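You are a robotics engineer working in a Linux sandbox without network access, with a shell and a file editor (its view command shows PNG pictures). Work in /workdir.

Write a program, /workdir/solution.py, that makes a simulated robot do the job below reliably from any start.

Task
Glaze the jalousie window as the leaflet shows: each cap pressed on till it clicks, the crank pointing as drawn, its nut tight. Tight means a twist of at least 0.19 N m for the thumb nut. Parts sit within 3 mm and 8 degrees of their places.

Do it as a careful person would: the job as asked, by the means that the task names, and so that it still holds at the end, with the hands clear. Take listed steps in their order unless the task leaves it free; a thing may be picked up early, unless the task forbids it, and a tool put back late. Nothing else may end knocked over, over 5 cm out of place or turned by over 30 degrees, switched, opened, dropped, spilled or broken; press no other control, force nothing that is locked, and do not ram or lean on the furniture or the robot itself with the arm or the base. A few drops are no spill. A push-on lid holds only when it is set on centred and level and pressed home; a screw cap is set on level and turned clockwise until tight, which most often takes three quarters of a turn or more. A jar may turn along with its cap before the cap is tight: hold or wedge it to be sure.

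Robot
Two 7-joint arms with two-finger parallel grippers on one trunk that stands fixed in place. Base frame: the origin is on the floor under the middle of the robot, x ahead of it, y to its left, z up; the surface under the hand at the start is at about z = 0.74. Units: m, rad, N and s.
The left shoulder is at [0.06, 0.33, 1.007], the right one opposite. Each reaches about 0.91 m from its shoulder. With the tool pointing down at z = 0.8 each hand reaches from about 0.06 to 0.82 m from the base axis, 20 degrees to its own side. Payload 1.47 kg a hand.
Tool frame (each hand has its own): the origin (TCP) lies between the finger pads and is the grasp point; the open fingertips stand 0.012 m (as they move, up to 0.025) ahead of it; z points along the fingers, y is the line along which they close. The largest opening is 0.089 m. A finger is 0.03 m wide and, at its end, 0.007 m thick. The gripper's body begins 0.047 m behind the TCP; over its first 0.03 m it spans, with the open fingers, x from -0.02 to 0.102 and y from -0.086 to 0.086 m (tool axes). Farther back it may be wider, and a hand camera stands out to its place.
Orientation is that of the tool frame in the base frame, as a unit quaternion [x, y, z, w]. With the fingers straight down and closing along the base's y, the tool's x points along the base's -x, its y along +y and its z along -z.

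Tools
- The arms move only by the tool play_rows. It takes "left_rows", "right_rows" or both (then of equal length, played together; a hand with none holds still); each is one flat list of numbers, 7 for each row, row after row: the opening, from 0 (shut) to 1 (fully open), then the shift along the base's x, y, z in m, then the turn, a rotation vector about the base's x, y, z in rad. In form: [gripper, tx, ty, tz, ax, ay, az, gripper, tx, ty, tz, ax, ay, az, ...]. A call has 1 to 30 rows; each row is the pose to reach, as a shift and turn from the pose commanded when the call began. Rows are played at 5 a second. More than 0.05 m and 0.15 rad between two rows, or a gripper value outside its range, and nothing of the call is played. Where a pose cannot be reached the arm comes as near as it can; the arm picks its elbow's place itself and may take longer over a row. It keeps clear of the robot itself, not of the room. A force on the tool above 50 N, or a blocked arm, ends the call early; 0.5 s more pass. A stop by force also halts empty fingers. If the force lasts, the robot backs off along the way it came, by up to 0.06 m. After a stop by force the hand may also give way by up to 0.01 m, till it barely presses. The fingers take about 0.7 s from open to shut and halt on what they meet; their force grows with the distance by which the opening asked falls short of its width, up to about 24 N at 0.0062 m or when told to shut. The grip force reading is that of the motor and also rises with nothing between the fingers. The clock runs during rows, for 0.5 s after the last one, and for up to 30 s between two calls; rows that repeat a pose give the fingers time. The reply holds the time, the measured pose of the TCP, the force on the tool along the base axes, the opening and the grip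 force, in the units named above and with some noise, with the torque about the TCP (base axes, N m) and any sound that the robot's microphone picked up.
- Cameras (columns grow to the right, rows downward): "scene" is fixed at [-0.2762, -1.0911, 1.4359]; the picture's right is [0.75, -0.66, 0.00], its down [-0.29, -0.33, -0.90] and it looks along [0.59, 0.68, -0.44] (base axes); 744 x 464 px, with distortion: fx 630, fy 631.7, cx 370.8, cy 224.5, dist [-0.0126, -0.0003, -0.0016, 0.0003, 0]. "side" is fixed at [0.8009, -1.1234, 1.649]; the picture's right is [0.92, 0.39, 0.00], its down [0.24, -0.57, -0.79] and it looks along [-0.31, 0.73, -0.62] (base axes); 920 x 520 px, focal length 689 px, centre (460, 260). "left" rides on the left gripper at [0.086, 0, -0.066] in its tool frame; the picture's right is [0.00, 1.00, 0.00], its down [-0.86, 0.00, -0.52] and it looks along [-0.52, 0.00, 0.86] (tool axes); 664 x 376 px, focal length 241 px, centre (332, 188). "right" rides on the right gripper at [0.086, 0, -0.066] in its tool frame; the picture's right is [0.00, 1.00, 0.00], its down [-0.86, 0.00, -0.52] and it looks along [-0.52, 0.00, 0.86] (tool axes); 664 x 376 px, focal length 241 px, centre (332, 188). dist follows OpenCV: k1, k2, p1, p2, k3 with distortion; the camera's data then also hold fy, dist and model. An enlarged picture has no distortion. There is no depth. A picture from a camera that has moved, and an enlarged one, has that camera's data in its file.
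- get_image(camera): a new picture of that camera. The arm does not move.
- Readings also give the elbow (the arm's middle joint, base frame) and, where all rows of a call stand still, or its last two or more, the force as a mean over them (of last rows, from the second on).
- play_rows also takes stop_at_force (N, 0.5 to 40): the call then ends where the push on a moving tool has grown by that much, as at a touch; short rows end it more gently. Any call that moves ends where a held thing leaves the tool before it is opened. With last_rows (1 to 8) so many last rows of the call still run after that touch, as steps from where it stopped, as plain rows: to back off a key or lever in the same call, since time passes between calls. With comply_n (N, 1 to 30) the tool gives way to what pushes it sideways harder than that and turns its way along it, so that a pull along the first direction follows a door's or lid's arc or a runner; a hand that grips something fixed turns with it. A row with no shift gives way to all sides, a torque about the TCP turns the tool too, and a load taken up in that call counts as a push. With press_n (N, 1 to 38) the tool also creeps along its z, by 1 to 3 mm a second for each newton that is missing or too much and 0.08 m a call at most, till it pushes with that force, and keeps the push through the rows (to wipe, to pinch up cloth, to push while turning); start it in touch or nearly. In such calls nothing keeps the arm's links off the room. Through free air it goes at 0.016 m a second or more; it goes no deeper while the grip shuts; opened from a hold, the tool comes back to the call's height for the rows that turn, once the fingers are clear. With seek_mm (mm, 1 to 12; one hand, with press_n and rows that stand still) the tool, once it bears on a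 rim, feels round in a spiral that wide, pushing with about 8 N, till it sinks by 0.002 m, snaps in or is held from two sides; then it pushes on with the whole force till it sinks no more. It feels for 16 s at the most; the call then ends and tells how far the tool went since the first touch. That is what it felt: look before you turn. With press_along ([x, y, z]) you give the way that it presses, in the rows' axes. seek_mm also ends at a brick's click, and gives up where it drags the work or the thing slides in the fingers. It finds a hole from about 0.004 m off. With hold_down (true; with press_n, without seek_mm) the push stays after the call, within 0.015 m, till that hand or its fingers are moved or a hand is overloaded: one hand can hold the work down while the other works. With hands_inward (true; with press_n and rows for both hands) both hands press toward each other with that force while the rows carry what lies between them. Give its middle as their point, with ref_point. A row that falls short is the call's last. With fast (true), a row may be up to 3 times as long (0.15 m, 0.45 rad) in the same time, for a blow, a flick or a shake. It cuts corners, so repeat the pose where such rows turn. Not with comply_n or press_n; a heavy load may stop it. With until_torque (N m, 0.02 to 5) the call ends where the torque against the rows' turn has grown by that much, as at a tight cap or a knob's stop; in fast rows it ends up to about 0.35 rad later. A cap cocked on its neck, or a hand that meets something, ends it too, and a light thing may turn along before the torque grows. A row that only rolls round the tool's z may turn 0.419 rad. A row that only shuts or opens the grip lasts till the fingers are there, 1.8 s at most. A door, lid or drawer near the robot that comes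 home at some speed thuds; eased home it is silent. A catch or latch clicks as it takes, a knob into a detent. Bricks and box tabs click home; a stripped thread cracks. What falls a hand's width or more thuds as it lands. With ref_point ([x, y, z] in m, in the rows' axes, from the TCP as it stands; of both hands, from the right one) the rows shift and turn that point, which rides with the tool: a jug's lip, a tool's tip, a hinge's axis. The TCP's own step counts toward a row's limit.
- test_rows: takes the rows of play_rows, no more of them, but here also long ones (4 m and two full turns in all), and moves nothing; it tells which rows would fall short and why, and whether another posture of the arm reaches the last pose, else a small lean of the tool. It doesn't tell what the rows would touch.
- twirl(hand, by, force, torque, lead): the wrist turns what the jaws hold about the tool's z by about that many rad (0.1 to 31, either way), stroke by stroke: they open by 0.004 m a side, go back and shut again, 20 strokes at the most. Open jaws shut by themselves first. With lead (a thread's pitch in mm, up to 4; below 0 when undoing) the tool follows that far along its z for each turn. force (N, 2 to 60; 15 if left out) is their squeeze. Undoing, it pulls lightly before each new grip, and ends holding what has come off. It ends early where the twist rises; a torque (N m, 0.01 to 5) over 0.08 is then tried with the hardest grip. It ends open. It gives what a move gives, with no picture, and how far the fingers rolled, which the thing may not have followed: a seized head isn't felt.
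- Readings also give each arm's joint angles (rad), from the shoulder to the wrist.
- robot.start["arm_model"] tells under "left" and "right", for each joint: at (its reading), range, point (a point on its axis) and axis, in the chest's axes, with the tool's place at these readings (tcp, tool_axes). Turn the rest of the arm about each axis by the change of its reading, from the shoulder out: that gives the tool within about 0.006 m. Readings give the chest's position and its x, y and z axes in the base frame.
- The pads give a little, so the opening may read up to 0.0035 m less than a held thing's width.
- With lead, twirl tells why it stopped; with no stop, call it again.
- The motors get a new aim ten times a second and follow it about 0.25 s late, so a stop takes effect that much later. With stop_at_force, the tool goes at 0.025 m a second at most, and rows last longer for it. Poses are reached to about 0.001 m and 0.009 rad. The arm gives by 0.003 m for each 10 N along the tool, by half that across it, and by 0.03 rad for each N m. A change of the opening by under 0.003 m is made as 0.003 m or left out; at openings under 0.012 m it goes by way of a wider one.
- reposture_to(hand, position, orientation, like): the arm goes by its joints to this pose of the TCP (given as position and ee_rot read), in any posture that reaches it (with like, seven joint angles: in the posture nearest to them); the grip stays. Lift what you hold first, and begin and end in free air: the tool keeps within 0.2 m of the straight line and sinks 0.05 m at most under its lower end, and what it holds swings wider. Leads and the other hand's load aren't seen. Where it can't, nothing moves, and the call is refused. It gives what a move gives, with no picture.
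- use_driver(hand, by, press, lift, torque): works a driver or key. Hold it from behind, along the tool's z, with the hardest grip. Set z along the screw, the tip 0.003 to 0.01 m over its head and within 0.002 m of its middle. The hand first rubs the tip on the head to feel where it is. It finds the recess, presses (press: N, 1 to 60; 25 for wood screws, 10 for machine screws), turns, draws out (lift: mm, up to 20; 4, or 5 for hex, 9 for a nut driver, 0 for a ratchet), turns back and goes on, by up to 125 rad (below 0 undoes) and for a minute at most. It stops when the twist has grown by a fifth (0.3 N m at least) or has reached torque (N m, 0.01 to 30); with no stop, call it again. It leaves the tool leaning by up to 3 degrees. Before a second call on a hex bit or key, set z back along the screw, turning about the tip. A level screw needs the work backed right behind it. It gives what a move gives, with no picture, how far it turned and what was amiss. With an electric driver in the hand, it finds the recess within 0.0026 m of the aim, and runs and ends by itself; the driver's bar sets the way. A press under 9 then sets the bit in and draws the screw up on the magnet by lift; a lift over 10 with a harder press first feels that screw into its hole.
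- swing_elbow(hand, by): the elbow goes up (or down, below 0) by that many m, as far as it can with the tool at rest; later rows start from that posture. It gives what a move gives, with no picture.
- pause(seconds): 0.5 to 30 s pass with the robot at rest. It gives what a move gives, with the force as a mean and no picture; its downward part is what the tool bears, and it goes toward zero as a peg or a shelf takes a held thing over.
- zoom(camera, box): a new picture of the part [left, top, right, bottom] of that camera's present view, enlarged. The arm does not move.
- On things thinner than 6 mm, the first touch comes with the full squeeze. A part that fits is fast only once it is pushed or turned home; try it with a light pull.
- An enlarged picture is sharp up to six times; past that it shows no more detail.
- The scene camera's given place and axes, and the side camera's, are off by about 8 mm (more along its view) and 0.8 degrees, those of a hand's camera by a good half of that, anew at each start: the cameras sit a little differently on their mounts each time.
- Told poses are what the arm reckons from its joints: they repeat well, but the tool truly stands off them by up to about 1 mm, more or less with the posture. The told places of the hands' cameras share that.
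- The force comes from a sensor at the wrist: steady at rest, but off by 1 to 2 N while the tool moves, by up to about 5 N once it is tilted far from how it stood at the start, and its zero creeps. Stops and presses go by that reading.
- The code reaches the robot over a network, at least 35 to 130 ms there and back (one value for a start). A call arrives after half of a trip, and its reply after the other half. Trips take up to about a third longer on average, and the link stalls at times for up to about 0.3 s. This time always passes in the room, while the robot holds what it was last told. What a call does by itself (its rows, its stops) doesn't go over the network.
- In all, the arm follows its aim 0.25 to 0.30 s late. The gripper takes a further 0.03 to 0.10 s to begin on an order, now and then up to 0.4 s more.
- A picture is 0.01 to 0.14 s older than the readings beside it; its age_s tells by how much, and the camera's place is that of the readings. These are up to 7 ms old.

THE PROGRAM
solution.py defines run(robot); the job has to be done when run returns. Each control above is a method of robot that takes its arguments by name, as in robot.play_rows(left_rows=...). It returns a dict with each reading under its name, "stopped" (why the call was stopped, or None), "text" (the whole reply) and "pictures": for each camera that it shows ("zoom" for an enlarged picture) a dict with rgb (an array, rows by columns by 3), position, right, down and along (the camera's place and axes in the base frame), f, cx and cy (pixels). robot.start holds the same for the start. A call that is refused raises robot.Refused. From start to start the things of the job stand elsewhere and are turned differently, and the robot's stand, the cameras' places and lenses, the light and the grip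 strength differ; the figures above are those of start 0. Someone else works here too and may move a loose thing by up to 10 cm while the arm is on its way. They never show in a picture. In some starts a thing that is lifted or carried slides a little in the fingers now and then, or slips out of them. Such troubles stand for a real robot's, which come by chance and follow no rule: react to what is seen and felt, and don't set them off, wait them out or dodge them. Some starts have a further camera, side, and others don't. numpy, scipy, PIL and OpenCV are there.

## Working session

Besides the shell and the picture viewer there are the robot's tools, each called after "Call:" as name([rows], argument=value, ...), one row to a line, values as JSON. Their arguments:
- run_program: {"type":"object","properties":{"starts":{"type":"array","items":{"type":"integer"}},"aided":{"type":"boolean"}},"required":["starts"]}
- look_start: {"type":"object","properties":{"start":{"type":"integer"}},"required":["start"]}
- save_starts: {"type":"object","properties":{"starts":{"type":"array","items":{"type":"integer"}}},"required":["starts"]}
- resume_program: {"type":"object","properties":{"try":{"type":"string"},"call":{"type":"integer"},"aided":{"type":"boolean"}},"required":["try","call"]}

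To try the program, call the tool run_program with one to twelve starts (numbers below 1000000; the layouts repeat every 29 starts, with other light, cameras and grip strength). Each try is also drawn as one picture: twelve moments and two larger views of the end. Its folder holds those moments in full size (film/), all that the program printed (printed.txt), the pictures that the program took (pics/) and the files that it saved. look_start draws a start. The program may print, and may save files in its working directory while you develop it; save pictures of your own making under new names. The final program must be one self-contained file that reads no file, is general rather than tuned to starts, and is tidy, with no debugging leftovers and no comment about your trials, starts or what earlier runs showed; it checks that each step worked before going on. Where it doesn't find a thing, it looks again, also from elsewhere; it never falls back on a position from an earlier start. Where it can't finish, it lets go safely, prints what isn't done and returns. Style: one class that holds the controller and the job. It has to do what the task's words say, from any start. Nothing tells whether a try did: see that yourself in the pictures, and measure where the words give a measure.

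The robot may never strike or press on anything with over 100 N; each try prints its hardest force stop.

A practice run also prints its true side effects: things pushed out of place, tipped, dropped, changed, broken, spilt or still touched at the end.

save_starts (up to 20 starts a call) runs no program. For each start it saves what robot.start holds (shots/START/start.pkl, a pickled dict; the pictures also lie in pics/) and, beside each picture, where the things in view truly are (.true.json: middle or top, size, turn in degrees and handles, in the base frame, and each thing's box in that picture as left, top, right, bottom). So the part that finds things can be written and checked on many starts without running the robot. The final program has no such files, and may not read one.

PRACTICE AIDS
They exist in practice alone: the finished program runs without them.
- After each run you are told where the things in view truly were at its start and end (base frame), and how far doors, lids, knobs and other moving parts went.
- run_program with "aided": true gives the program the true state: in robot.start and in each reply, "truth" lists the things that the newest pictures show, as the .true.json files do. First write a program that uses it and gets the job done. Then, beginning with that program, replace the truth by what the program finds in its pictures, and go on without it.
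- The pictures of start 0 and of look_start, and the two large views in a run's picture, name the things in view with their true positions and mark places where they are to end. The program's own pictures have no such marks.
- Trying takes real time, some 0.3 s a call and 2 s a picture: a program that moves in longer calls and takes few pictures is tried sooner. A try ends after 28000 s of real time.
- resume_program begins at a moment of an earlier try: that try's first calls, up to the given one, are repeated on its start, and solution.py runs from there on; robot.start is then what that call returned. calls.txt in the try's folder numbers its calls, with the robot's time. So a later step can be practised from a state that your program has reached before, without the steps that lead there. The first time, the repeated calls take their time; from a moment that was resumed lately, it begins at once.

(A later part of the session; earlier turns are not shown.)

View /workdir/v/a.png

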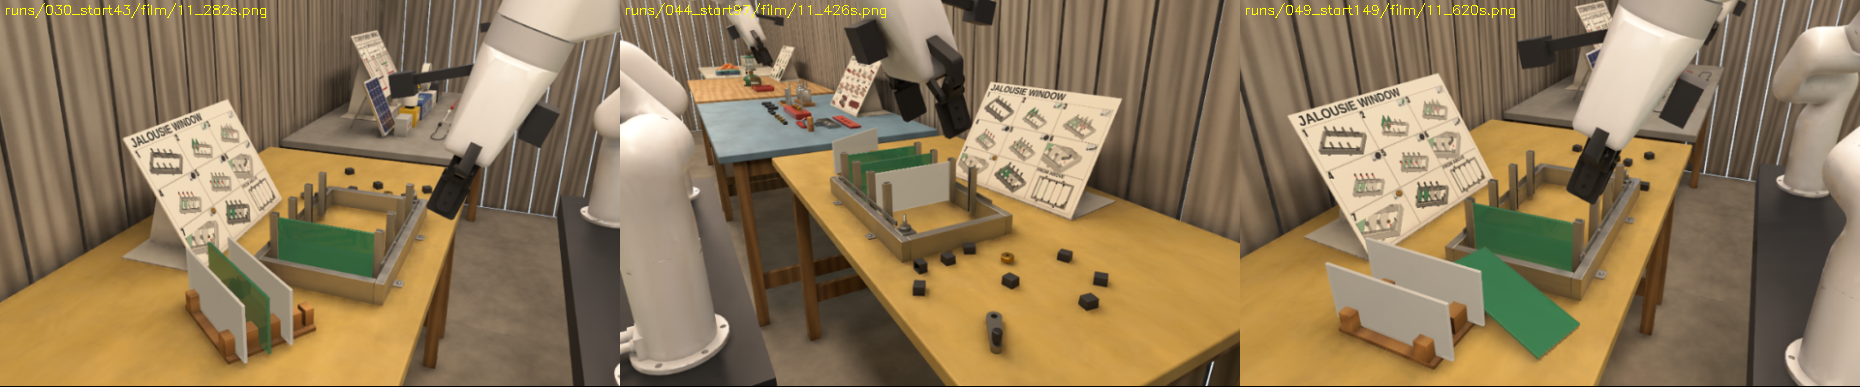

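```bash
cd /workdir && ls && cat final.sh && cat mk.sh && wc -l src/*.py
```

```text
K.pkl
R.pkl
R2.pkl
ck.pkl
ck.txt
dev.py
dim.pkl
e1.py
e10.py
e11.py
e12.py
e13.py
e2.py
e3.py
e4.py
e5.py
e6.py
e7.py
e8.py
e9.py
ed.py
final.sh
fing.pkl
fitdim.py
fitfing.py
fitparts.py
full.py
hooks.py
inject.py
k.pkl
lg
lib.py
lib0.py
log.txt
mk.sh
mont.py
o0.txt
o1.txt
off.py
old
p_after.py
p_drag.py
p_nut.py
p_nutA.py
p_nutB.py
pics
probe.py
res.py
runs
shots
sm
smoke.py
solution.py
src
start0
t1.py
t10.py
t11.py
t12.py
t13.py
t14.py
t15.py
t16.py
t17.py
t18.py
t19.py
t2.py
t20.py
t21.py
t22.py
t23.py
t24.py
t25.py
t26.py
t27.py
t28.py
t29.py
t3.py
t30.py
t31.py
t32.py
t33.py
t34.py
t35.py
t36.py
t37.py
t38.py
t39.py
t4.py
t40.py
t41.py
t41_0.out
t41_1.out
t42.py
t43.py
t44.out
t44.py
t45.py
t45_0.pkl
t45_1.pkl
t45b.py
t46.py
t47.py
t47_0.pkl
t47_1.pkl
t48.py
t48_0.pkl
t48_1.pkl
t49.py
t5.py
t50.py
t51.py
t52.py
t53.py
t53_0.out
t53_1.out
t54.py
t55.py
t56.py
t57.py
t58.py
t59.py
t6.py
t60.py
t61.py
t62.py
t7.py
t8.py
t9.py
tri.py
truth.py
v
vis0.py
#!/bin/bash
cd /workdir; cat src/[a-g]_*.py > solution.py; python3 -c "exec(open('/workdir/solution.py').read())" && wc -l solution.py
#!/bin/bash
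cd /workdir; cat src/[a-f]_*.py hooks.py $1 > solution.py; python3 -c "exec(open('/workdir/solution.py').read())" && wc -l solution.py
  156 src/a_geom.py
  168 src/b_parts.py
  145 src/c_fit.py
  212 src/d_find.py
  167 src/d_plan.py
  348 src/e_ctrl.py
  663 src/f_job.py
    4 src/g_run.py
 1863 total
```

```bash
cd /workdir && cat src/f_job.py | head -420
```

```text
    # ------------------------------------------------------------ planning

    def seat_room(self, hand, held, width, seats, relief):
        """Of these places for a held part, the one that leaves the hand most room, and that room."""
        tools = [seat @ inverse(held) for seat in seats]
        rooms = [hand_room(relief, tool, width + 0.008) if self.reaches(hand, tool) else 0 for tool in tools]
        return seats[int(np.argmax(rooms))], max(rooms)

    def shuns(self, tool):
        """Whether the hand has had trouble at about this pose."""
        return any(distance(tool, other) < 0.008 and abs(tool - other).max() < 0.25 for other in self.shunned)

    def plan_grasp(self, hand, part, relief, suits=lambda g: True, limit=np.inf):
        """The best grasp, cheaper than limit, that the hand reaches, has room for, and that suits what follows."""
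        best = None
        if np.linalg.norm(part.place[:3, 3] - self.shoulder[hand]) > 0.97:
            return None
        for g in grasps(part.kind, part.lie):
            if g.cost >= limit:
                break
            tool = part.place @ g.tool
            if not (self.reaches(hand, tool) and suits(g)) or self.shuns(tool):
                continue
            for gap, penalty in ((0.007, 0), (0.004, 1), (0.0025, 3)):
                cost = g.cost + penalty + 0.1 * abs(self.wrist_roll(hand, tool)) + (np.inf, 9, 3, 0.7, 0)[
                    hand_room(relief, tool, g.across + 2 * gap)]
                if cost < limit:
                    best, limit = Record(hand=hand, part=part, grasp=g, opening=g.across + 2 * gap, cost=cost), cost
        return best

    def suiting(self, hand, kind, seats, relief):
        """A test of whether a grasp lets the hand put the part on one of the seats."""
        known = {}

        def suits(g):
            if kind == "nut" and (g.pitch or g.slide):
                return False
            if g.pitch > 45 * DEG or abs(g.slide) > 0.005 or g.floor > 0.005 or abs(g.skew) > 15 * DEG:
                return False
            key = g.held.round(4).tobytes()
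            if key not in known:
                known[key] = self.seat_room(hand, g.held, g.width, seats, relief)[1] >= 2
            return known[key]
        return suits

    def plan_direct(self, parts, seats):
        """The best way to take one of the parts so that it can go straight to one of the seats, or None."""
        best = None
        for part in parts:
            relief = self.relief(part)
            for hand in ("right", "left"):
                best = self.plan_grasp(hand, part, relief, self.suiting(hand, part.kind, seats, relief),
                                       6 if best is None else best.cost - 0.3) or best
        return best

    def plan_any(self, parts):
        plans = [self.plan_grasp(hand, part, self.relief(part)) for part in parts for hand in SIDE]
        return min(filter(None, plans), key=lambda p: p.cost + 4 * (p.hand == "left"), default=None)

    def drags(self, part, relief):
        """The ways in which the fingertips can slide a part over the table, toward the open first.

        The farther behind its middle they bear on the part, the less it tends to tip over.
        """
        points = apply(part.place, SHAPES[part.kind].points)
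        open_table = cv2.distanceTransform((relief[0] <= 1000 * self.table).astype(np.uint8), cv2.DIST_L2, 5)

        def clearance(way):
            return min(0.03, open_table[tuple(relief_cells(points + way).T)].min() / 1000)

        def fits(hand, g, way, least):
            tools = [shift(*k * way) @ part.place @ g.tool for k in np.linspace(1, 0, 1 + int(np.linalg.norm(way) / 0.012))]
            return self.reaches(hand, tools[0], 0.015) and all(hand_room(relief, p, g.opening) >= least for p in tools)

        def trails(g, way):
            return -(g.bearing @ part.place[:3, :3].T @ unit(way)).min()

        holds = list(islice(((hand, g) for g, hand in product(fingertip_holds(part.kind, part.lie), ("right", "left"))
                             if not self.shuns(part.place @ g.tool) and fits(hand, g, 0 * UP, 1)), 100))
        demands = ((3, 0.008), (2, 0.008), (2, 0.0045), (2, 0), (1, 0.0045), (1, 0))
        ways = [length * turn(z=k * 22.5 * DEG)[0] for length, k in product((0.015, 0.03, 0.055), range(16))]
        for way in sorted(ways, key=lambda way: 0.1 * way[1] + 0.03 * np.linalg.norm(way) - clearance(way)):
            if all(clearance(k * way) > min(clearance(0 * UP), 0.004) for k in (0.25, 0.5, 0.75, 1)):
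                yield from islice((Record(hand=hand, part=part, grasp=g, opening=g.opening, way=way)
                                   for (least, lag), (hand, g) in product(demands, holds)
                                   if trails(g, way) > lag and fits(hand, g, way, least)), 1)

    def plan_drag(self, part, limit):
        """The way to slide a part after which it is gripped best, at a cost under limit; or None."""
        relief, best = self.relief(part), None
        for drag in islice(self.drags(part, relief), 20):
            if best is None and limit == np.inf:
                best = drag
            there = Record(kind=part.kind, place=shift(*drag.way) @ part.place, lie=part.lie)
            for hand in ("right", "left"):
                plan = self.plan_grasp(hand, there, relief, limit=limit - 1)
                if plan is not None:
                    best, limit = drag, plan.cost
        return best

    def free_places(self, hand, relief):
        """Places on the open table where the hand can set its part down, the roomiest and nearest first."""
        part = self.load[hand]
        half = 0.029 * (part.kind == "crank")
        spots = [(x, y) for x, y in product(np.arange(half - 0.135, 0.2, 0.02), np.arange(-0.54, 0.55, 0.02)) if abs(y) > 0.25]
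        for margin in (0.036, 0.022):
            patch = grid([half + margin, margin, 0], 9) + 0.002 * UP
            for x, y in sorted(spots, key=lambda s: np.hypot(s[0] + 0.04, s[1] + 0.2)):
                for yaw in np.array([0, 180, 30, -150, -30, 150, 60, -120, 90, -90, -60, 120]) * DEG:
                    middle = self.frame @ flat(x, y, 0, yaw)
                    place = middle @ shift(-half)
                    if (room(relief, apply(middle, patch))
                            and self.seat_room(hand, part.held, part.width, [place], relief)[1] >= 3):
                        yield place

    def free_place(self, hand, seats=None):
        """A free place for the hand's part, if possible one where it can be righted or taken for the seats; or None."""
        relief, kind, g = self.relief(), self.load[hand].kind, self.load[hand].grasp
        if seats is not None:
            wishes = {h: {"limit": 3 - RIGHTING_GAIN} if g.lie else {"limit": 3.5, "suits": self.suiting(h, kind, seats, relief)}
                      for h in SIDE}
            for place in islice(self.free_places(hand, relief), 300):
                there = Record(kind=kind, place=place @ g.rest, lie=g.lie)
                if any(self.plan_grasp(h, there, relief, **wishes[h]) for h in SIDE):
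                    return place
        return next(self.free_places(hand, relief), None)

    # ------------------------------------------------------------ taking and setting down

    def forget(self, part):
        for parts in (self.loose, self.racked, self.fitted):
            parts[:] = [p for p in parts if p is not part]

    def come_down(self, plan):
        """Checks that the part still lies there and brings the fingers down to it; returns the part's place."""
        hand, part, g = plan.hand, plan.part, plan.grasp
        self.make_way(OTHER[hand])
        self.grip[hand] = plan.opening / WIDEST
        screens, relief, tool = self.solids(part), self.relief(part), part.place @ g.tool
        points = apply(part.place, SHAPES[part.kind].points)
        points = points[points[:, 2] > self.table + 0.01]
        fingers = finger_solids(plan.opening, 0.003)
        clear = [p for p in (raised(tool, height) for height in (0.035, 0.06, 0.09, 0.12, 0.16))
                 if hand_room(relief, p, plan.opening) >= 3
                 and blocked(points, (p @ CAMERA_MOUNT)[:3, 3], screens + moved(p, fingers)).mean() < 0.2]
        try:
            self.travel(hand, clear[0] if clear else self.overhead(hand, points.mean(0), 0.28))
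        except OutOfReach:
            self.shunned.append(tool)
            raise
        view = self.look_at(hand, part.kind, part.place)
        found = fit_lying(view, part.kind, part.place, screens)
        tool = found.place @ g.tool
        unmoved = found.merit > 0.15 and distance(found.place, part.place) < 0.005
        still_free = found.merit > 0.26 and hand_room(relief, tool, plan.opening) >= 2
        if not (unmoved or still_free) or share_in_sight(view, part.kind, found) < 0.3:
            raise Trouble(f"a {part.kind} is no longer where it lay")
        if not clear:
            self.travel(hand, raised(tool, 0.16))
        roomy = hand_room(relief, tool, plan.opening) >= 3
        self.settle(hand, raised(tool, 0.035 if roomy else self.tool(hand)[2, 3] - tool[2, 3]))
        if self.feel(hand, tool, 5) and self.tool(hand)[2, 3] > tool[2, 3] + 0.003:
            self.shunned.append(tool)
            raise Trouble(f"the fingers touched something on the way down to a {part.kind}")
        return found.place

    def take(self, plan, ready=False):
        """Grips a part that lies on the table and lifts it off; ready tells that the grasp suits the part's seat."""
        hand, part, g = plan.hand, plan.part, plan.grasp
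        tool = self.come_down(plan) @ g.tool
        held = inverse(self.tool(hand)) @ tool @ g.held
        self.set_grip(hand, 0)
        width = self.opening(hand)
        if not g.width - 0.005 < width < g.across + 0.004:
            self.set_grip(hand, plan.opening)
            self.shunned.append(tool)
            raise Trouble(f"the fingers did not shut on the {part.kind}")
        held[1, 3] = g.held[1, 3]
        square = width < g.width + 0.0013
        self.forget(part)
        self.dragged = 0
        self.load[hand] = Record(kind=part.kind, held=held, width=g.width if square else width, origin=self.tool(hand),
                                 grasp=g, ready=ready and square, troubles=0)
        self.move(hand, raised(self.tool(hand), 0.03))

    def drag(self, plan):
        """Slides a part over the table, with the fingertips pressed on its top."""
        hand, place = plan.hand, self.come_down(plan)
        start = self.tool(hand)
        self.play(hand, [shift(*part * plan.way) @ start for part in np.clip(np.arange(-6, 16) / 14, 0, 1)],
                  press_n=4, press_along=[0, 0, -1])
        self.forget(plan.part)
        self.last_seen.append(place[:3, 3] + plan.way)
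        self.scan(hand, self.last_seen[-1], 0.33)

    def take_any(self, wanted):
        """Takes a wanted part in whatever way is best or, where that is hard, slides it toward the open."""
        parts = list(filter(wanted, self.loose))
        plan = self.plan_any(parts)
        cost = np.inf if plan is None else plan.cost
        drag = (cost > 5 and self.dragged < (3 if plan else 8)
                and next(filter(None, (self.plan_drag(part, cost) for part in parts)), None))
        self.dragged = self.dragged + 1 if drag else 0
        if drag:
            self.drag(drag)
        elif plan:
            self.take(plan)
        else:
            raise Trouble("no part that is needed is in sight and in reach")

    def check_load(self, hand, view):
        """Measures how the small part sits between the fingers."""
        part, tool = self.load[hand], self.tool(hand)
        place = tool @ part.held
        view.screens = moved(tool, finger_solids(part.width, -0.0008))
        pads = flat(*apply(tool, (0, 0, tip_of(part.width) - 0.006)), lean_and_spin(tool[:3, :3])[1])
        shape = SHAPES[part.kind]
        shape = Record(**{**vars(shape), "crease": shape.crease & (part.kind != "cap")})
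        sigmas = {"cap": [0.002, 0.0005, 0.002, 0.004, 0.04, 0.004], "crank": [0.002, 0.0005, 0.002, 0.015, 0.04, 0.06],
                  "nut": [0.002, 0.00005, 0.001, 0.005, 0.03, 0]}[part.kind]
        skew = 0.07 * (part.kind == "crank")
        found = max((fit([view], shape, pads @ flat(0, 0, 0, yaw) @ inverse(pads) @ place, sigmas, (0.005, 0.002, 0.001, 0.0006),
                         tries=grid([0.004, 0, 0.004, 0, 0.15, 0.6 * skew], 7), pivot=pads)
                     for (yaw,) in grid([3 * skew], 7)), key=lambda f: f.merit)
        if found.merit < (0.08 if part.kind == "nut" else 0.15):
            raise Trouble(f"the {part.kind} does not sit in the fingers as it should")
        part.held = inverse(tool) @ found.place

    def height(self, hand, seat):
        """How far the held part is over its seat."""
        return (self.tool(hand) @ self.load[hand].held)[2, 3] - seat[2, 3]

    def lower(self, hand, seat, height, force, step=0.001):
        """Lowers the held part toward this height over its seat, till it bears; returns the height that it got to."""
        self.feel(hand, raised(seat, height) @ inverse(self.load[hand].held), force, step)
        return self.height(hand, seat)

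    def let_go(self, hand, rise=0.035):
        """Opens the fingers a little and takes the hand up off what it held."""
        self.load.pop(hand, None)
        self.set_grip(hand, max(0.02, self.opening(hand) + 0.011))
        self.move(hand, raised(self.tool(hand), rise))

    def put_back(self, hand):
        """Takes the held part back to where it came from."""
        origin, rise = self.load[hand].origin, 0.04 + 0.07 * self.carries(hand, "slat")
        self.travel(hand, raised(origin, rise))
        self.feel(hand, origin, 4)
        self.last_seen.append(origin[:3, 3])
        self.let_go(hand, rise)

    def set_down(self, hand, seats=None):
        """Puts the small part in the hand on the open table, and looks from aside how it has come to lie."""
        part = self.load[hand]
        self.make_way(OTHER[hand])
        for _ in range(4):
            place = self.free_place(hand, seats)
            if place is None:
                break
            try:
                self.travel(hand, raised(place, 0.04) @ inverse(part.held))
                stands = self.lower(hand, place, -0.008, 2.5, 0.002) < 0.012
            except OutOfReach:
                stands = False
            if stands:
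                aside = unit(self.tool(hand)[:3, 0] * (1, 1, 0))
                self.last_seen.append(place[:3, 3])
                self.let_go(hand)
                self.scan(hand, place[:3, 3] - np.copysign(0.1, aside[0]) * aside, 0.33)
                return
            self.obstacles.append(rod(*place[:2, 3], (self.table, self.table + 0.035), 0.04))
        self.put_back(hand)
        raise Trouble(f"there is no free place for the {part.kind}")

    def shut_in(self, part):
        """Whether the part lies in or behind the frame, where the slats would keep the hand from it."""
        x, y, _ = apply(inverse(self.frame), part.place[:3, 3])
        return x > -FRAME_HALF[0] and abs(y) < FRAME_HALF[1]

    def clear_frame(self):
        """Moves the small parts that the slats would shut in to the open table."""
        while self.load or any(map(self.shut_in, self.loose)):
            if self.load:
                self.set_down(*self.load)
            else:
                self.take_any(self.shut_in)

    def fitted_at(self, kind, place):
        return next((part for part in self.fitted if part.kind == kind and distance(part.place, place) < 0.01), None)

    # ------------------------------------------------------------ slats

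    def take_slat(self, colour, seat):
        """Lifts a slat of this colour out of the holder with the left hand, gripped so that it can go on to seat."""
        slat = next(s for s in self.racked if s.colour == colour)
        for pitch in np.arange(20, 46, 5) * DEG:
            g = grasp(0, 0, pitch, 0, SLAT_HEIGHT - 0.041, 0.006)
            if all(self.stretch("left", raised(p, 0.14) @ g.tool) < ARM_STRETCH - 0.005 for p in (slat.place, seat)):
                break
        self.grip["left"] = 0.021 / WIDEST
        self.travel("left", raised(slat.place, 0.11) @ g.tool)
        view = self.look("left")
        found = fit([view], SLAT_TOP, slat.place, [0, 0.004, 0.001, 0, 0, 0.02], (0.006, 0.003, 0.0015),
                    tries=grid([0, 0.005, 0, 0, 0, 0.02], 9), pivot=slat.place @ shift(z=SLAT_HEIGHT))
        if found.merit < 0.12 or slat_colour(view, found.place) != colour:
            raise Trouble(f"the {colour} slat is no longer where it stood")
        place = flat(*found.place[:2, 3], slat.place[2, 3], yaw_of(found.place))
        self.settle("left", raised(place, 0.05) @ g.tool)
        if self.feel("left", place @ g.tool, 5):
            raise Trouble("the fingers touched something on the way down to a slat")
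        self.set_grip("left", 0)
        if not 0.002 < self.opening("left") < 0.009:
            self.set_grip("left", 0.021)
            raise Trouble("the fingers did not shut on the slat")
        self.forget(slat)
        self.load["left"] = Record(kind="slat", held=g.held, width=0.006, origin=self.tool("left"), offset=slat.offset,
                                   troubles=0)
        self.move("left", raised(self.tool("left"), 0.05), step=0.015)

    def slat_from_side(self, place, slides=(0,), sags=(0,)):
        """Where the right camera, from the side, sees a slat that is off place by about one of the slides and sags.

        The result is relative to the frame; None if no slat shows there.
        """
        view = self.look("right", apply(place, list(product((-0.135, 0.135), (0,), (-0.04, 0.11)))))
        view.screens += moved(self.tool("left"), [*finger_solids(self.opening("left"), 0.003), *HAND_BODY])
        frame = self.sight_frame([view], place)
        place = frame @ inverse(self.frame) @ place
        found = max((fit([view], SHAPES["slat"], guess, [0.006, 0.001, 0.008, 0.005, 0.08, 0.005], (0.016, 0.005, 0.002),
                         moved(frame, FRAME_BULK), grid([0.008, 0, 0.008, 0, 0.1, 0], 9), guess @ shift(z=0.08))
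                     for guess in (place @ shift(slide, 0, -sag) for slide, sag in product(slides, sags))),
                    key=lambda f: f.merit - 3 * distance(f.place, place))
        return inverse(frame) @ found.place if found.merit > 0.14 else None

    def locate_slat(self, frame, slides=(0,)):
        """Measures how the slat hangs in the fingers; frame is where the left hand finds the frame."""
        slat = self.load["left"]
        seen = self.slat_from_side(self.frame @ inverse(frame) @ self.tool("left") @ slat.held, slides, 0.012 * np.arange(-1, 4))
        if seen is None:
            raise Trouble("the slat does not sit in the fingers as it should")
        known = inverse(frame) @ self.tool("left") @ slat.held
        known[:3, :3] = known[:3, :3] @ turn(y=rotation_between(known, seen)[1])
        known[(0, 2), 3] = seen[(0, 2), 3]
        slat.held = inverse(self.tool("left")) @ frame @ known

    def feel_in(self, slot):
        """Lines the slat up over its slot by both cameras, and lowers it down the clips' channels till it stands."""
        slat, over, mouth = self.load["left"], shift(0, SLOTS[slot], CLIP_TOP), CLIP_TOP - SLAT_SEAT
        self.travel("left", self.frame @ raised(over, 0.045) @ inverse(slat.held))
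        frame = self.sight_frame([self.look("left")], self.frame @ over)
        for height in (0.014, 0.006):
            self.locate_slat(frame, 0.014 * np.arange(-2, 3))
            if self.feel("left", frame @ raised(over, height) @ inverse(slat.held), 6, 0.005):
                raise Trouble("the slat has met the clips before it was lined up")
        self.settle("left", frame @ raised(over, 0.006) @ inverse(slat.held))
        seat = frame @ shift(0, SLOTS[slot], SLAT_SEAT)
        if self.lower("left", seat, mouth - 0.012, 5, 0.002) > mouth - 0.009:
            raise Trouble("the slat does not go into the clips")
        self.lower("left", seat, 0.008, 10, 0.005)
        for force in (5, 10, 15):
            self.lower("left", seat, -0.006, force, 0.0015)
            self.locate_slat(frame)
            if self.height("left", seat) < 0.004:
                return
        raise Trouble("the slat does not go down its slot")

    def fit_slat(self, slot):
        """Takes a slat to its slot and puts it in, with the right camera watching from the side."""
        seat = self.frame @ shift(0, SLOTS[slot], SLAT_SEAT)
        axes = turn(x=40 * DEG) @ upright(0, CAMERA_SLANT)
        if not self.carries("left", "slat"):
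            self.clear_frame()
        if self.tool("left")[1, 3] < seat[1, 3] - 0.01:
            self.make_way("left")
        self.grip["right"] = 1.0
        self.travel("right", self.frame @ pose((0, SLOTS[slot] - 0.33, 0.33) - axes @ CAMERA_MOUNT[:3, 3], axes))
        if not self.fitted_at("slat", seat):
            if not self.load:
                self.take_slat(SLAT_COLOURS[slot], seat)
            offset = self.load["left"].offset
            try:
                self.feel_in(slot)
            except Slip as slip:
                print(f"{slip}; it may have dropped into its slot")
            self.fitted.append(Record(kind="slat", place=seat, offset=offset))
            self.let_go("left", 0.09)
        seen = self.slat_from_side(seat)
        if seen is None or distance(self.frame @ seen, seat) > 0.005:
            self.forget(self.fitted_at("slat", seat))
            raise Trouble("the slat does not stand in its slot")

    # ------------------------------------------------------------ caps, crank and nut

    def fetch(self, kind, seats):
        """Takes a part so that it can go on one of the seats; returns the hand.

        A part that cannot be taken that way where and how it lies is first set down anew.
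        """
        for _ in range(12):
            if not self.load:
                plan = self.plan_direct([part for part in self.loose if part.kind == kind and not part.lie], seats)
                if plan is None:
                    self.take_any(lambda part: part.kind == kind)
                else:
                    self.take(plan, ready=True)
            for hand, part in list(self.load.items()):
                if part.ready:
                    return hand
                self.set_down(hand, seats)
        raise Trouble(f"the {kind} cannot be gripped the right way")

    def aim(self, hand, seats, shape, mount, top):
        """Holds the part beside the shape that stands at mount, top high, and measures both; returns its seat."""
        part, relief = self.load[hand], self.relief()
        seat = self.seat_room(hand, part.held, part.width, seats, relief)[0]
        over = raised(seat, self.table + top + 0.012 - seat[2, 3]) @ inverse(part.held)
        points = apply(mount, shape.points)
        tip = np.array([*seat[:2, 3], self.table + top])
```

```bash
cd /workdir && sed -n 420,670p src/f_job.py; cat src/g_run.py
```

```text
        def hidden(tool):
            screens = moved(tool @ part.held, SHAPES[part.kind].solids) + moved(tool, finger_solids(part.width))
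            return (blocked(points[points[:, 2] > tip[2] - 0.02], (tool @ CAMERA_MOUNT)[:3, 3], screens).mean().round(1)
                    + (hand_room(relief, tool, part.width) < 3))

        self.travel(hand, min((shift(*x * unit(over[:2, 0]) + y * over[:2, 1]) @ over
                               for x, y in ((-0.026, 0), (-0.015, 0.024), (-0.015, -0.024), (0, 0))), key=hidden))
        frame = self.sight_frame([self.look(hand)], pose(tip))
        corners = apply(self.tool(hand) @ part.held, SHAPES[part.kind].points)
        view = self.look(hand, np.vstack([*(corners + offset for offset in grid([0.006] * 3, 2)),
                                          tip + grid([0.018, 0.018, 0], 2)]))
        self.check_load(hand, view)
        correction = frame @ inverse(self.frame)
        screens = [s for p in self.fitted for s in moved(correction @ p.place, SHAPES[p.kind].solids)]
        screens += moved(self.tool(hand) @ part.held, SHAPES[part.kind].solids)
        found = fit([view], shape, correction @ mount, [0.001, 0.001, 0.0003, 0.002, 0.002, 0.002], (0.003, 0.001, 0.0006),
                    screens, grid([0.0015, 0.0015, 0, 0, 0, 0], 5), pose(tip))
        return (found.place @ inverse(mount) if found.merit > 0.15 else correction) @ seat

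    def put_on(self, hand, seat, rim, force, near):
        """Puts the held part on over a rim that high above its seat, and lets go; returns it as a fitted part.

        Where it bears, it is pressed with force and felt round till it clicks or, unless it is a cap, is near its seat.
        """
        part, clicks = self.load[hand], self.clicks
        try:
            self.settle(hand, raised(seat, rim + 0.004) @ inverse(part.held))
            height = self.lower(hand, seat, -0.004, 3)
            for _ in range(3):
                if self.clicks > clicks or height < near and part.kind != "cap":
                    break
                self.play(hand, [self.tool(hand)] * 8, press_n=force, seek_mm=3, press_along=[0, 0, -1])
                height = self.height(hand, seat)
            if self.clicks == clicks and height > near:
                raise Trouble(f"the {part.kind} does not go on")
            seat = flat(*(self.tool(hand) @ part.held)[:2, 3], seat[2, 3], yaw_of(seat))
        except Slip as slip:
            print(f"{slip}; it may have dropped into place")
        self.fitted.append(Record(kind=part.kind, place=seat, hand=hand, tool=seat @ inverse(part.held), clicks_before=clicks))
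        self.let_go(hand)
        return self.fitted[-1]

    def confirm(self, part):
        """Looks whether a part is on the window where it was left; returns its place."""
        hand, over = part.hand, raised(part.tool, 0.04)
        self.grip[hand] = 0.036 / WIDEST
        if distance(self.tool(hand), over) > 0.012:
            self.make_way(OTHER[hand])
            self.travel(hand, over)
        elif self.opening(hand) < 0.028:
            self.move(hand, over)
        view = self.look_at(hand, part.kind, part.place)
        screens = [s for p in self.fitted if p is not part and p.kind != "slat" for s in moved(p.place, SHAPES[p.kind].solids)]
        play = CRANK_PLAY * (part.kind == "crank")
        sigmas = [0.002, 0.002, 0.004, 0.05, 0.08, 0.08 * (part.kind != "nut")]
        found = max((fit([view], SHAPES[part.kind], part.place @ flat(0, 0, 0, yaw), sigmas, (0.005, 0.002, 0.001), screens,
                         grid([0.002, 0.002, 0.006, 0, 0.75 * play, 0.25 * play], 5)) for (yaw,) in grid([play], 5)),
                    key=lambda f: f.merit)
        if found.merit < (0.12 if part.kind == "crank" else 0.2):
            self.forget(part)
            raise Trouble(f"the {part.kind} is not where it was put")
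        return found.place

    def press_home(self, cap):
        """Presses a cap down with the tips of the shut fingers, till it clicks or bears a hard push at its seat."""
        hand, relief = cap.hand, self.relief(cap)
        top = apply(cap.place, (0, 0, CAP_HEIGHT))
        for pitch, heading in product(np.arange(0, 41, 10) * DEG, np.array([0, 45, -45, 90, -90]) * DEG):
            axes = upright(heading, pitch)
            tool = pose(top - axes @ (-0.013 * (pitch > 0), 0, tip_of(0)), axes)
            if self.reaches(hand, tool) and hand_room(relief, raised(tool, 0.002), 0) >= 2:
                self.grip[hand] = 0.0
                self.travel(hand, raised(tool, 0.015))
                self.feel(hand, raised(tool, -0.02), 24, 0.0012)
                depth = tool[2, 3] - self.tool(hand)[2, 3]
                self.move(hand, raised(tool, 0.03))
                if depth > 0.005:
                    self.forget(cap)
                if self.clicks > cap.clicks_before or -0.001 < depth < 0.005:
                    return
                break
        raise Trouble("the cap has not clicked")

    def fit_cap(self, side, slot):
        """Sets a cap on its clip and presses it till it clicks."""
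        mount = self.frame @ shift(0, SLOTS[slot])
        place = mount @ shift(side * CLIP_X, 0, CAP_SEAT)
        cap = self.fitted_at("cap", place)
        if cap is None:
            seats = [place, place @ flat(0, 0, 0, np.pi)]
            hand = self.fetch("cap", seats)
            cap = self.put_on(hand, self.aim(hand, seats, CLIPS[side], mount, CLIP_TOP), CLIP_TOP - CAP_SEAT, 16, 0.004)
        self.confirm(cap)
        if self.clicks == cap.clicks_before:
            self.press_home(cap)
            self.confirm(cap)

    def turn_crank(self, crank, seen, yaw):
        """Grips the crank on the spindle, where it was seen, and turns it to this yaw within its play."""
        hand, held = crank.hand, inverse(crank.tool) @ crank.place
        start, crank.place = (flat(*crank.place[:3, 3], angle) for angle in (yaw_of(seen), yaw))
        crank.tool = crank.place @ inverse(held)
        self.settle(hand, raised(start, 0.03) @ inverse(held))
        if not self.feel(hand, start @ inverse(held), 5):
            self.set_grip(hand, 0)
            self.feel(hand, crank.tool, 8, until_torque=0.2)
        self.let_go(hand)

    def fit_crank(self):
        """Sets the crank on the spindle's hexagon, pointing as drawn."""
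        place = self.frame @ flat(*SPINDLE, CRANK_SEAT, CRANK_YAW)
        crank = self.fitted_at("crank", place)
        if crank is None:
            hand = self.fetch("crank", [place])
            crank = self.put_on(hand, self.aim(hand, [place], STEM, self.frame, SPINDLE_TOP), SPINDLE_TOP - CRANK_SEAT, 10, 0.003)
        for allowed in (2.5 * DEG, 4 * DEG, 5 * DEG):
            seen = self.confirm(crank)
            if abs(wrap(yaw_of(seen) - yaw_of(place))) < allowed:
                return
            self.turn_crank(crank, seen, yaw_of(place))
        raise Trouble("the crank does not point as drawn")

    def roll(self, hand, angle, step=0.41, **options):
        """Turns the upright tool clockwise on the spot; returns why it stopped."""
        here, count = self.tool(hand), int(abs(angle) / step) + 1
        return self.play(hand, [pose(here[:3, 3], turn(z=-angle * part) @ here[:3, :3])
                                for part in np.arange(1, count + 1) / count], **options)

    def new_hold(self, hand, point, joint):
        """Opens the fingers round the nut, rolls back till the wrist is at this angle, and shuts them again."""
        self.set_grip(hand, 0.034)
        self.roll(hand, joint + SIDE[hand] * self.reading[hand + "_joint angles"][6])
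        self.settle(hand, flat(*point, lean_and_spin(self.tool(hand)[:3, :3])[1]) @ pose(axes=FINGERS_DOWN))
        self.set_grip(hand, 0)
        if abs(self.opening(hand) - 0.024) > 0.004:
            raise Trouble("the fingers did not shut on the nut")

    def twist_nut(self, hand, point, torque):
        """Takes a new hold and turns slowly; returns whether the twist has risen to torque."""
        self.new_hold(hand, point, 0)
        return "torque" in (self.roll(hand, 1.2, 0.045, until_torque=torque) or "")

    def run_nut_down(self, hand, point):
        """Turns the nut down, stroke by stroke, till it bears hard on the crank."""
        for _ in range(20):
            self.new_hold(hand, point, -2.2)
            if self.roll(hand, 4.4, until_torque=0.08) and self.twist_nut(hand, point, NUT_AIM):
                return
        raise Trouble("the nut turns without coming tight")

    def fit_nut(self):
        """Sets the nut on the spindle and turns it down till it is tight."""
        seats = [self.frame @ flat(*SPINDLE, NUT_SEAT, k * 30 * DEG) for k in range(12)]
        nut = self.fitted_at("nut", seats[0])
        if nut is None:
            hand = self.fetch("nut", seats)
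            nut = self.put_on(hand, self.aim(hand, seats, STEM, self.frame, SPINDLE_TOP), SPINDLE_TOP - NUT_SEAT, 6, 0.008)
        self.confirm(nut)
        hand, point = nut.hand, nut.place[:3, 3] + 0.029 * UP
        if self.feel(hand, pose(point, self.tool(hand)[:3, :3]), 5):
            raise Trouble("the fingers touched something on the way down to the nut")
        self.run_nut_down(hand, point)
        for _ in range(2):
            tight = self.twist_nut(hand, point, NUT_AIM)
        tight = tight or self.twist_nut(hand, point, NUT_TIGHT + 0.02)
        nut.tool = self.tool(hand)
        self.let_go(hand)
        if self.confirm(nut)[2, 3] > nut.place[2, 3] + 0.005 or not tight:
            raise Trouble("the nut is not tight")

    # ------------------------------------------------------------ the job

    def raise_hands(self):
        """Lifts both hands off the work, and takes an empty one out of the other's way."""
        for hand in SIDE:
            if hand not in self.load and not self.grip[hand]:
                self.set_grip(hand, self.opening(hand) + 0.012)
            height = self.travel_level(hand) - self.tool(hand)[2, 3]
            if height > 0.005:
                self.feel(hand, raised(self.tool(hand), height), 20, 0.01)
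        for hand in sorted(set(SIDE) - set(self.load), key=lambda h: -SIDE[h] * self.tool(h)[1, 3]):
            if SIDE[hand] * (self.tool(hand)[1, 3] - self.tool(OTHER[hand])[1, 3]) < 0.3:
                self.make_way(hand)

    def recover(self):
        """After trouble: gives up a hold that has failed too often, and forgets where the loose things lie."""
        self.troubles += 1
        self.raise_hands()
        for hand, part in list(self.load.items()):
            part.troubles += 1
            if part.kind == "slat" and part.troubles > 2:
                self.put_back(hand)
            elif part.kind != "slat" and part.troubles > 1:
                self.set_down(hand)
        if not self.load:
            self.last_seen = [part.place[:3, 3] for part in self.loose] + self.last_seen
            self.loose, self.racked, self.obstacles = [], [], []

    def take_stock(self):
        """Looks for whatever is not known."""
        if self.frame is None:
            self.find_window()
        if not self.load:
            if self.count("slat") < len(SLOTS):
                self.find_slats()
            self.survey()

    def clear_hands(self):
        """Puts back what is still held and takes both hands away from the window."""
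        self.raise_hands()
        for hand in list(self.load):
            self.put_back(hand)
        for hand in SIDE:
            self.make_way(hand)

    def attempt(self, task, step):
        """Does a step, anew after trouble; returns whether it is done."""
        for tried in range(8):
            try:
                if tried:
                    self.recover()
                self.take_stock()
                step()
                return True
            except (Trouble, self.robot.Refused) as trouble:
                print(f"{task}: {trouble}")
        return False

    def glaze(self):
        steps = [("clearing the frame", self.clear_frame)]
        steps += [(f"slat {slot + 1}", partial(self.fit_slat, slot)) for slot in range(len(SLOTS))]
        steps += [(f"{'far' if side > 0 else 'near'} cap {slot + 1}", partial(self.fit_cap, side, slot))
                  for side in CAP_SIDES for slot in range(len(SLOTS))]
        steps += [("the crank", self.fit_crank), ("the thumb nut", self.fit_nut)]
        while steps and self.attempt(*steps[0]):
            steps.pop(0)
        for _ in range(3):
            try:
                self.clear_hands()
                break
            except (Trouble, self.robot.Refused) as trouble:
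                print(f"clearing the hands: {trouble}")
        print("Not done: " + ", ".join(task for task, _ in steps) if steps else "The window is glazed.")


def run(robot):
    Glazier(robot).glaze()
```

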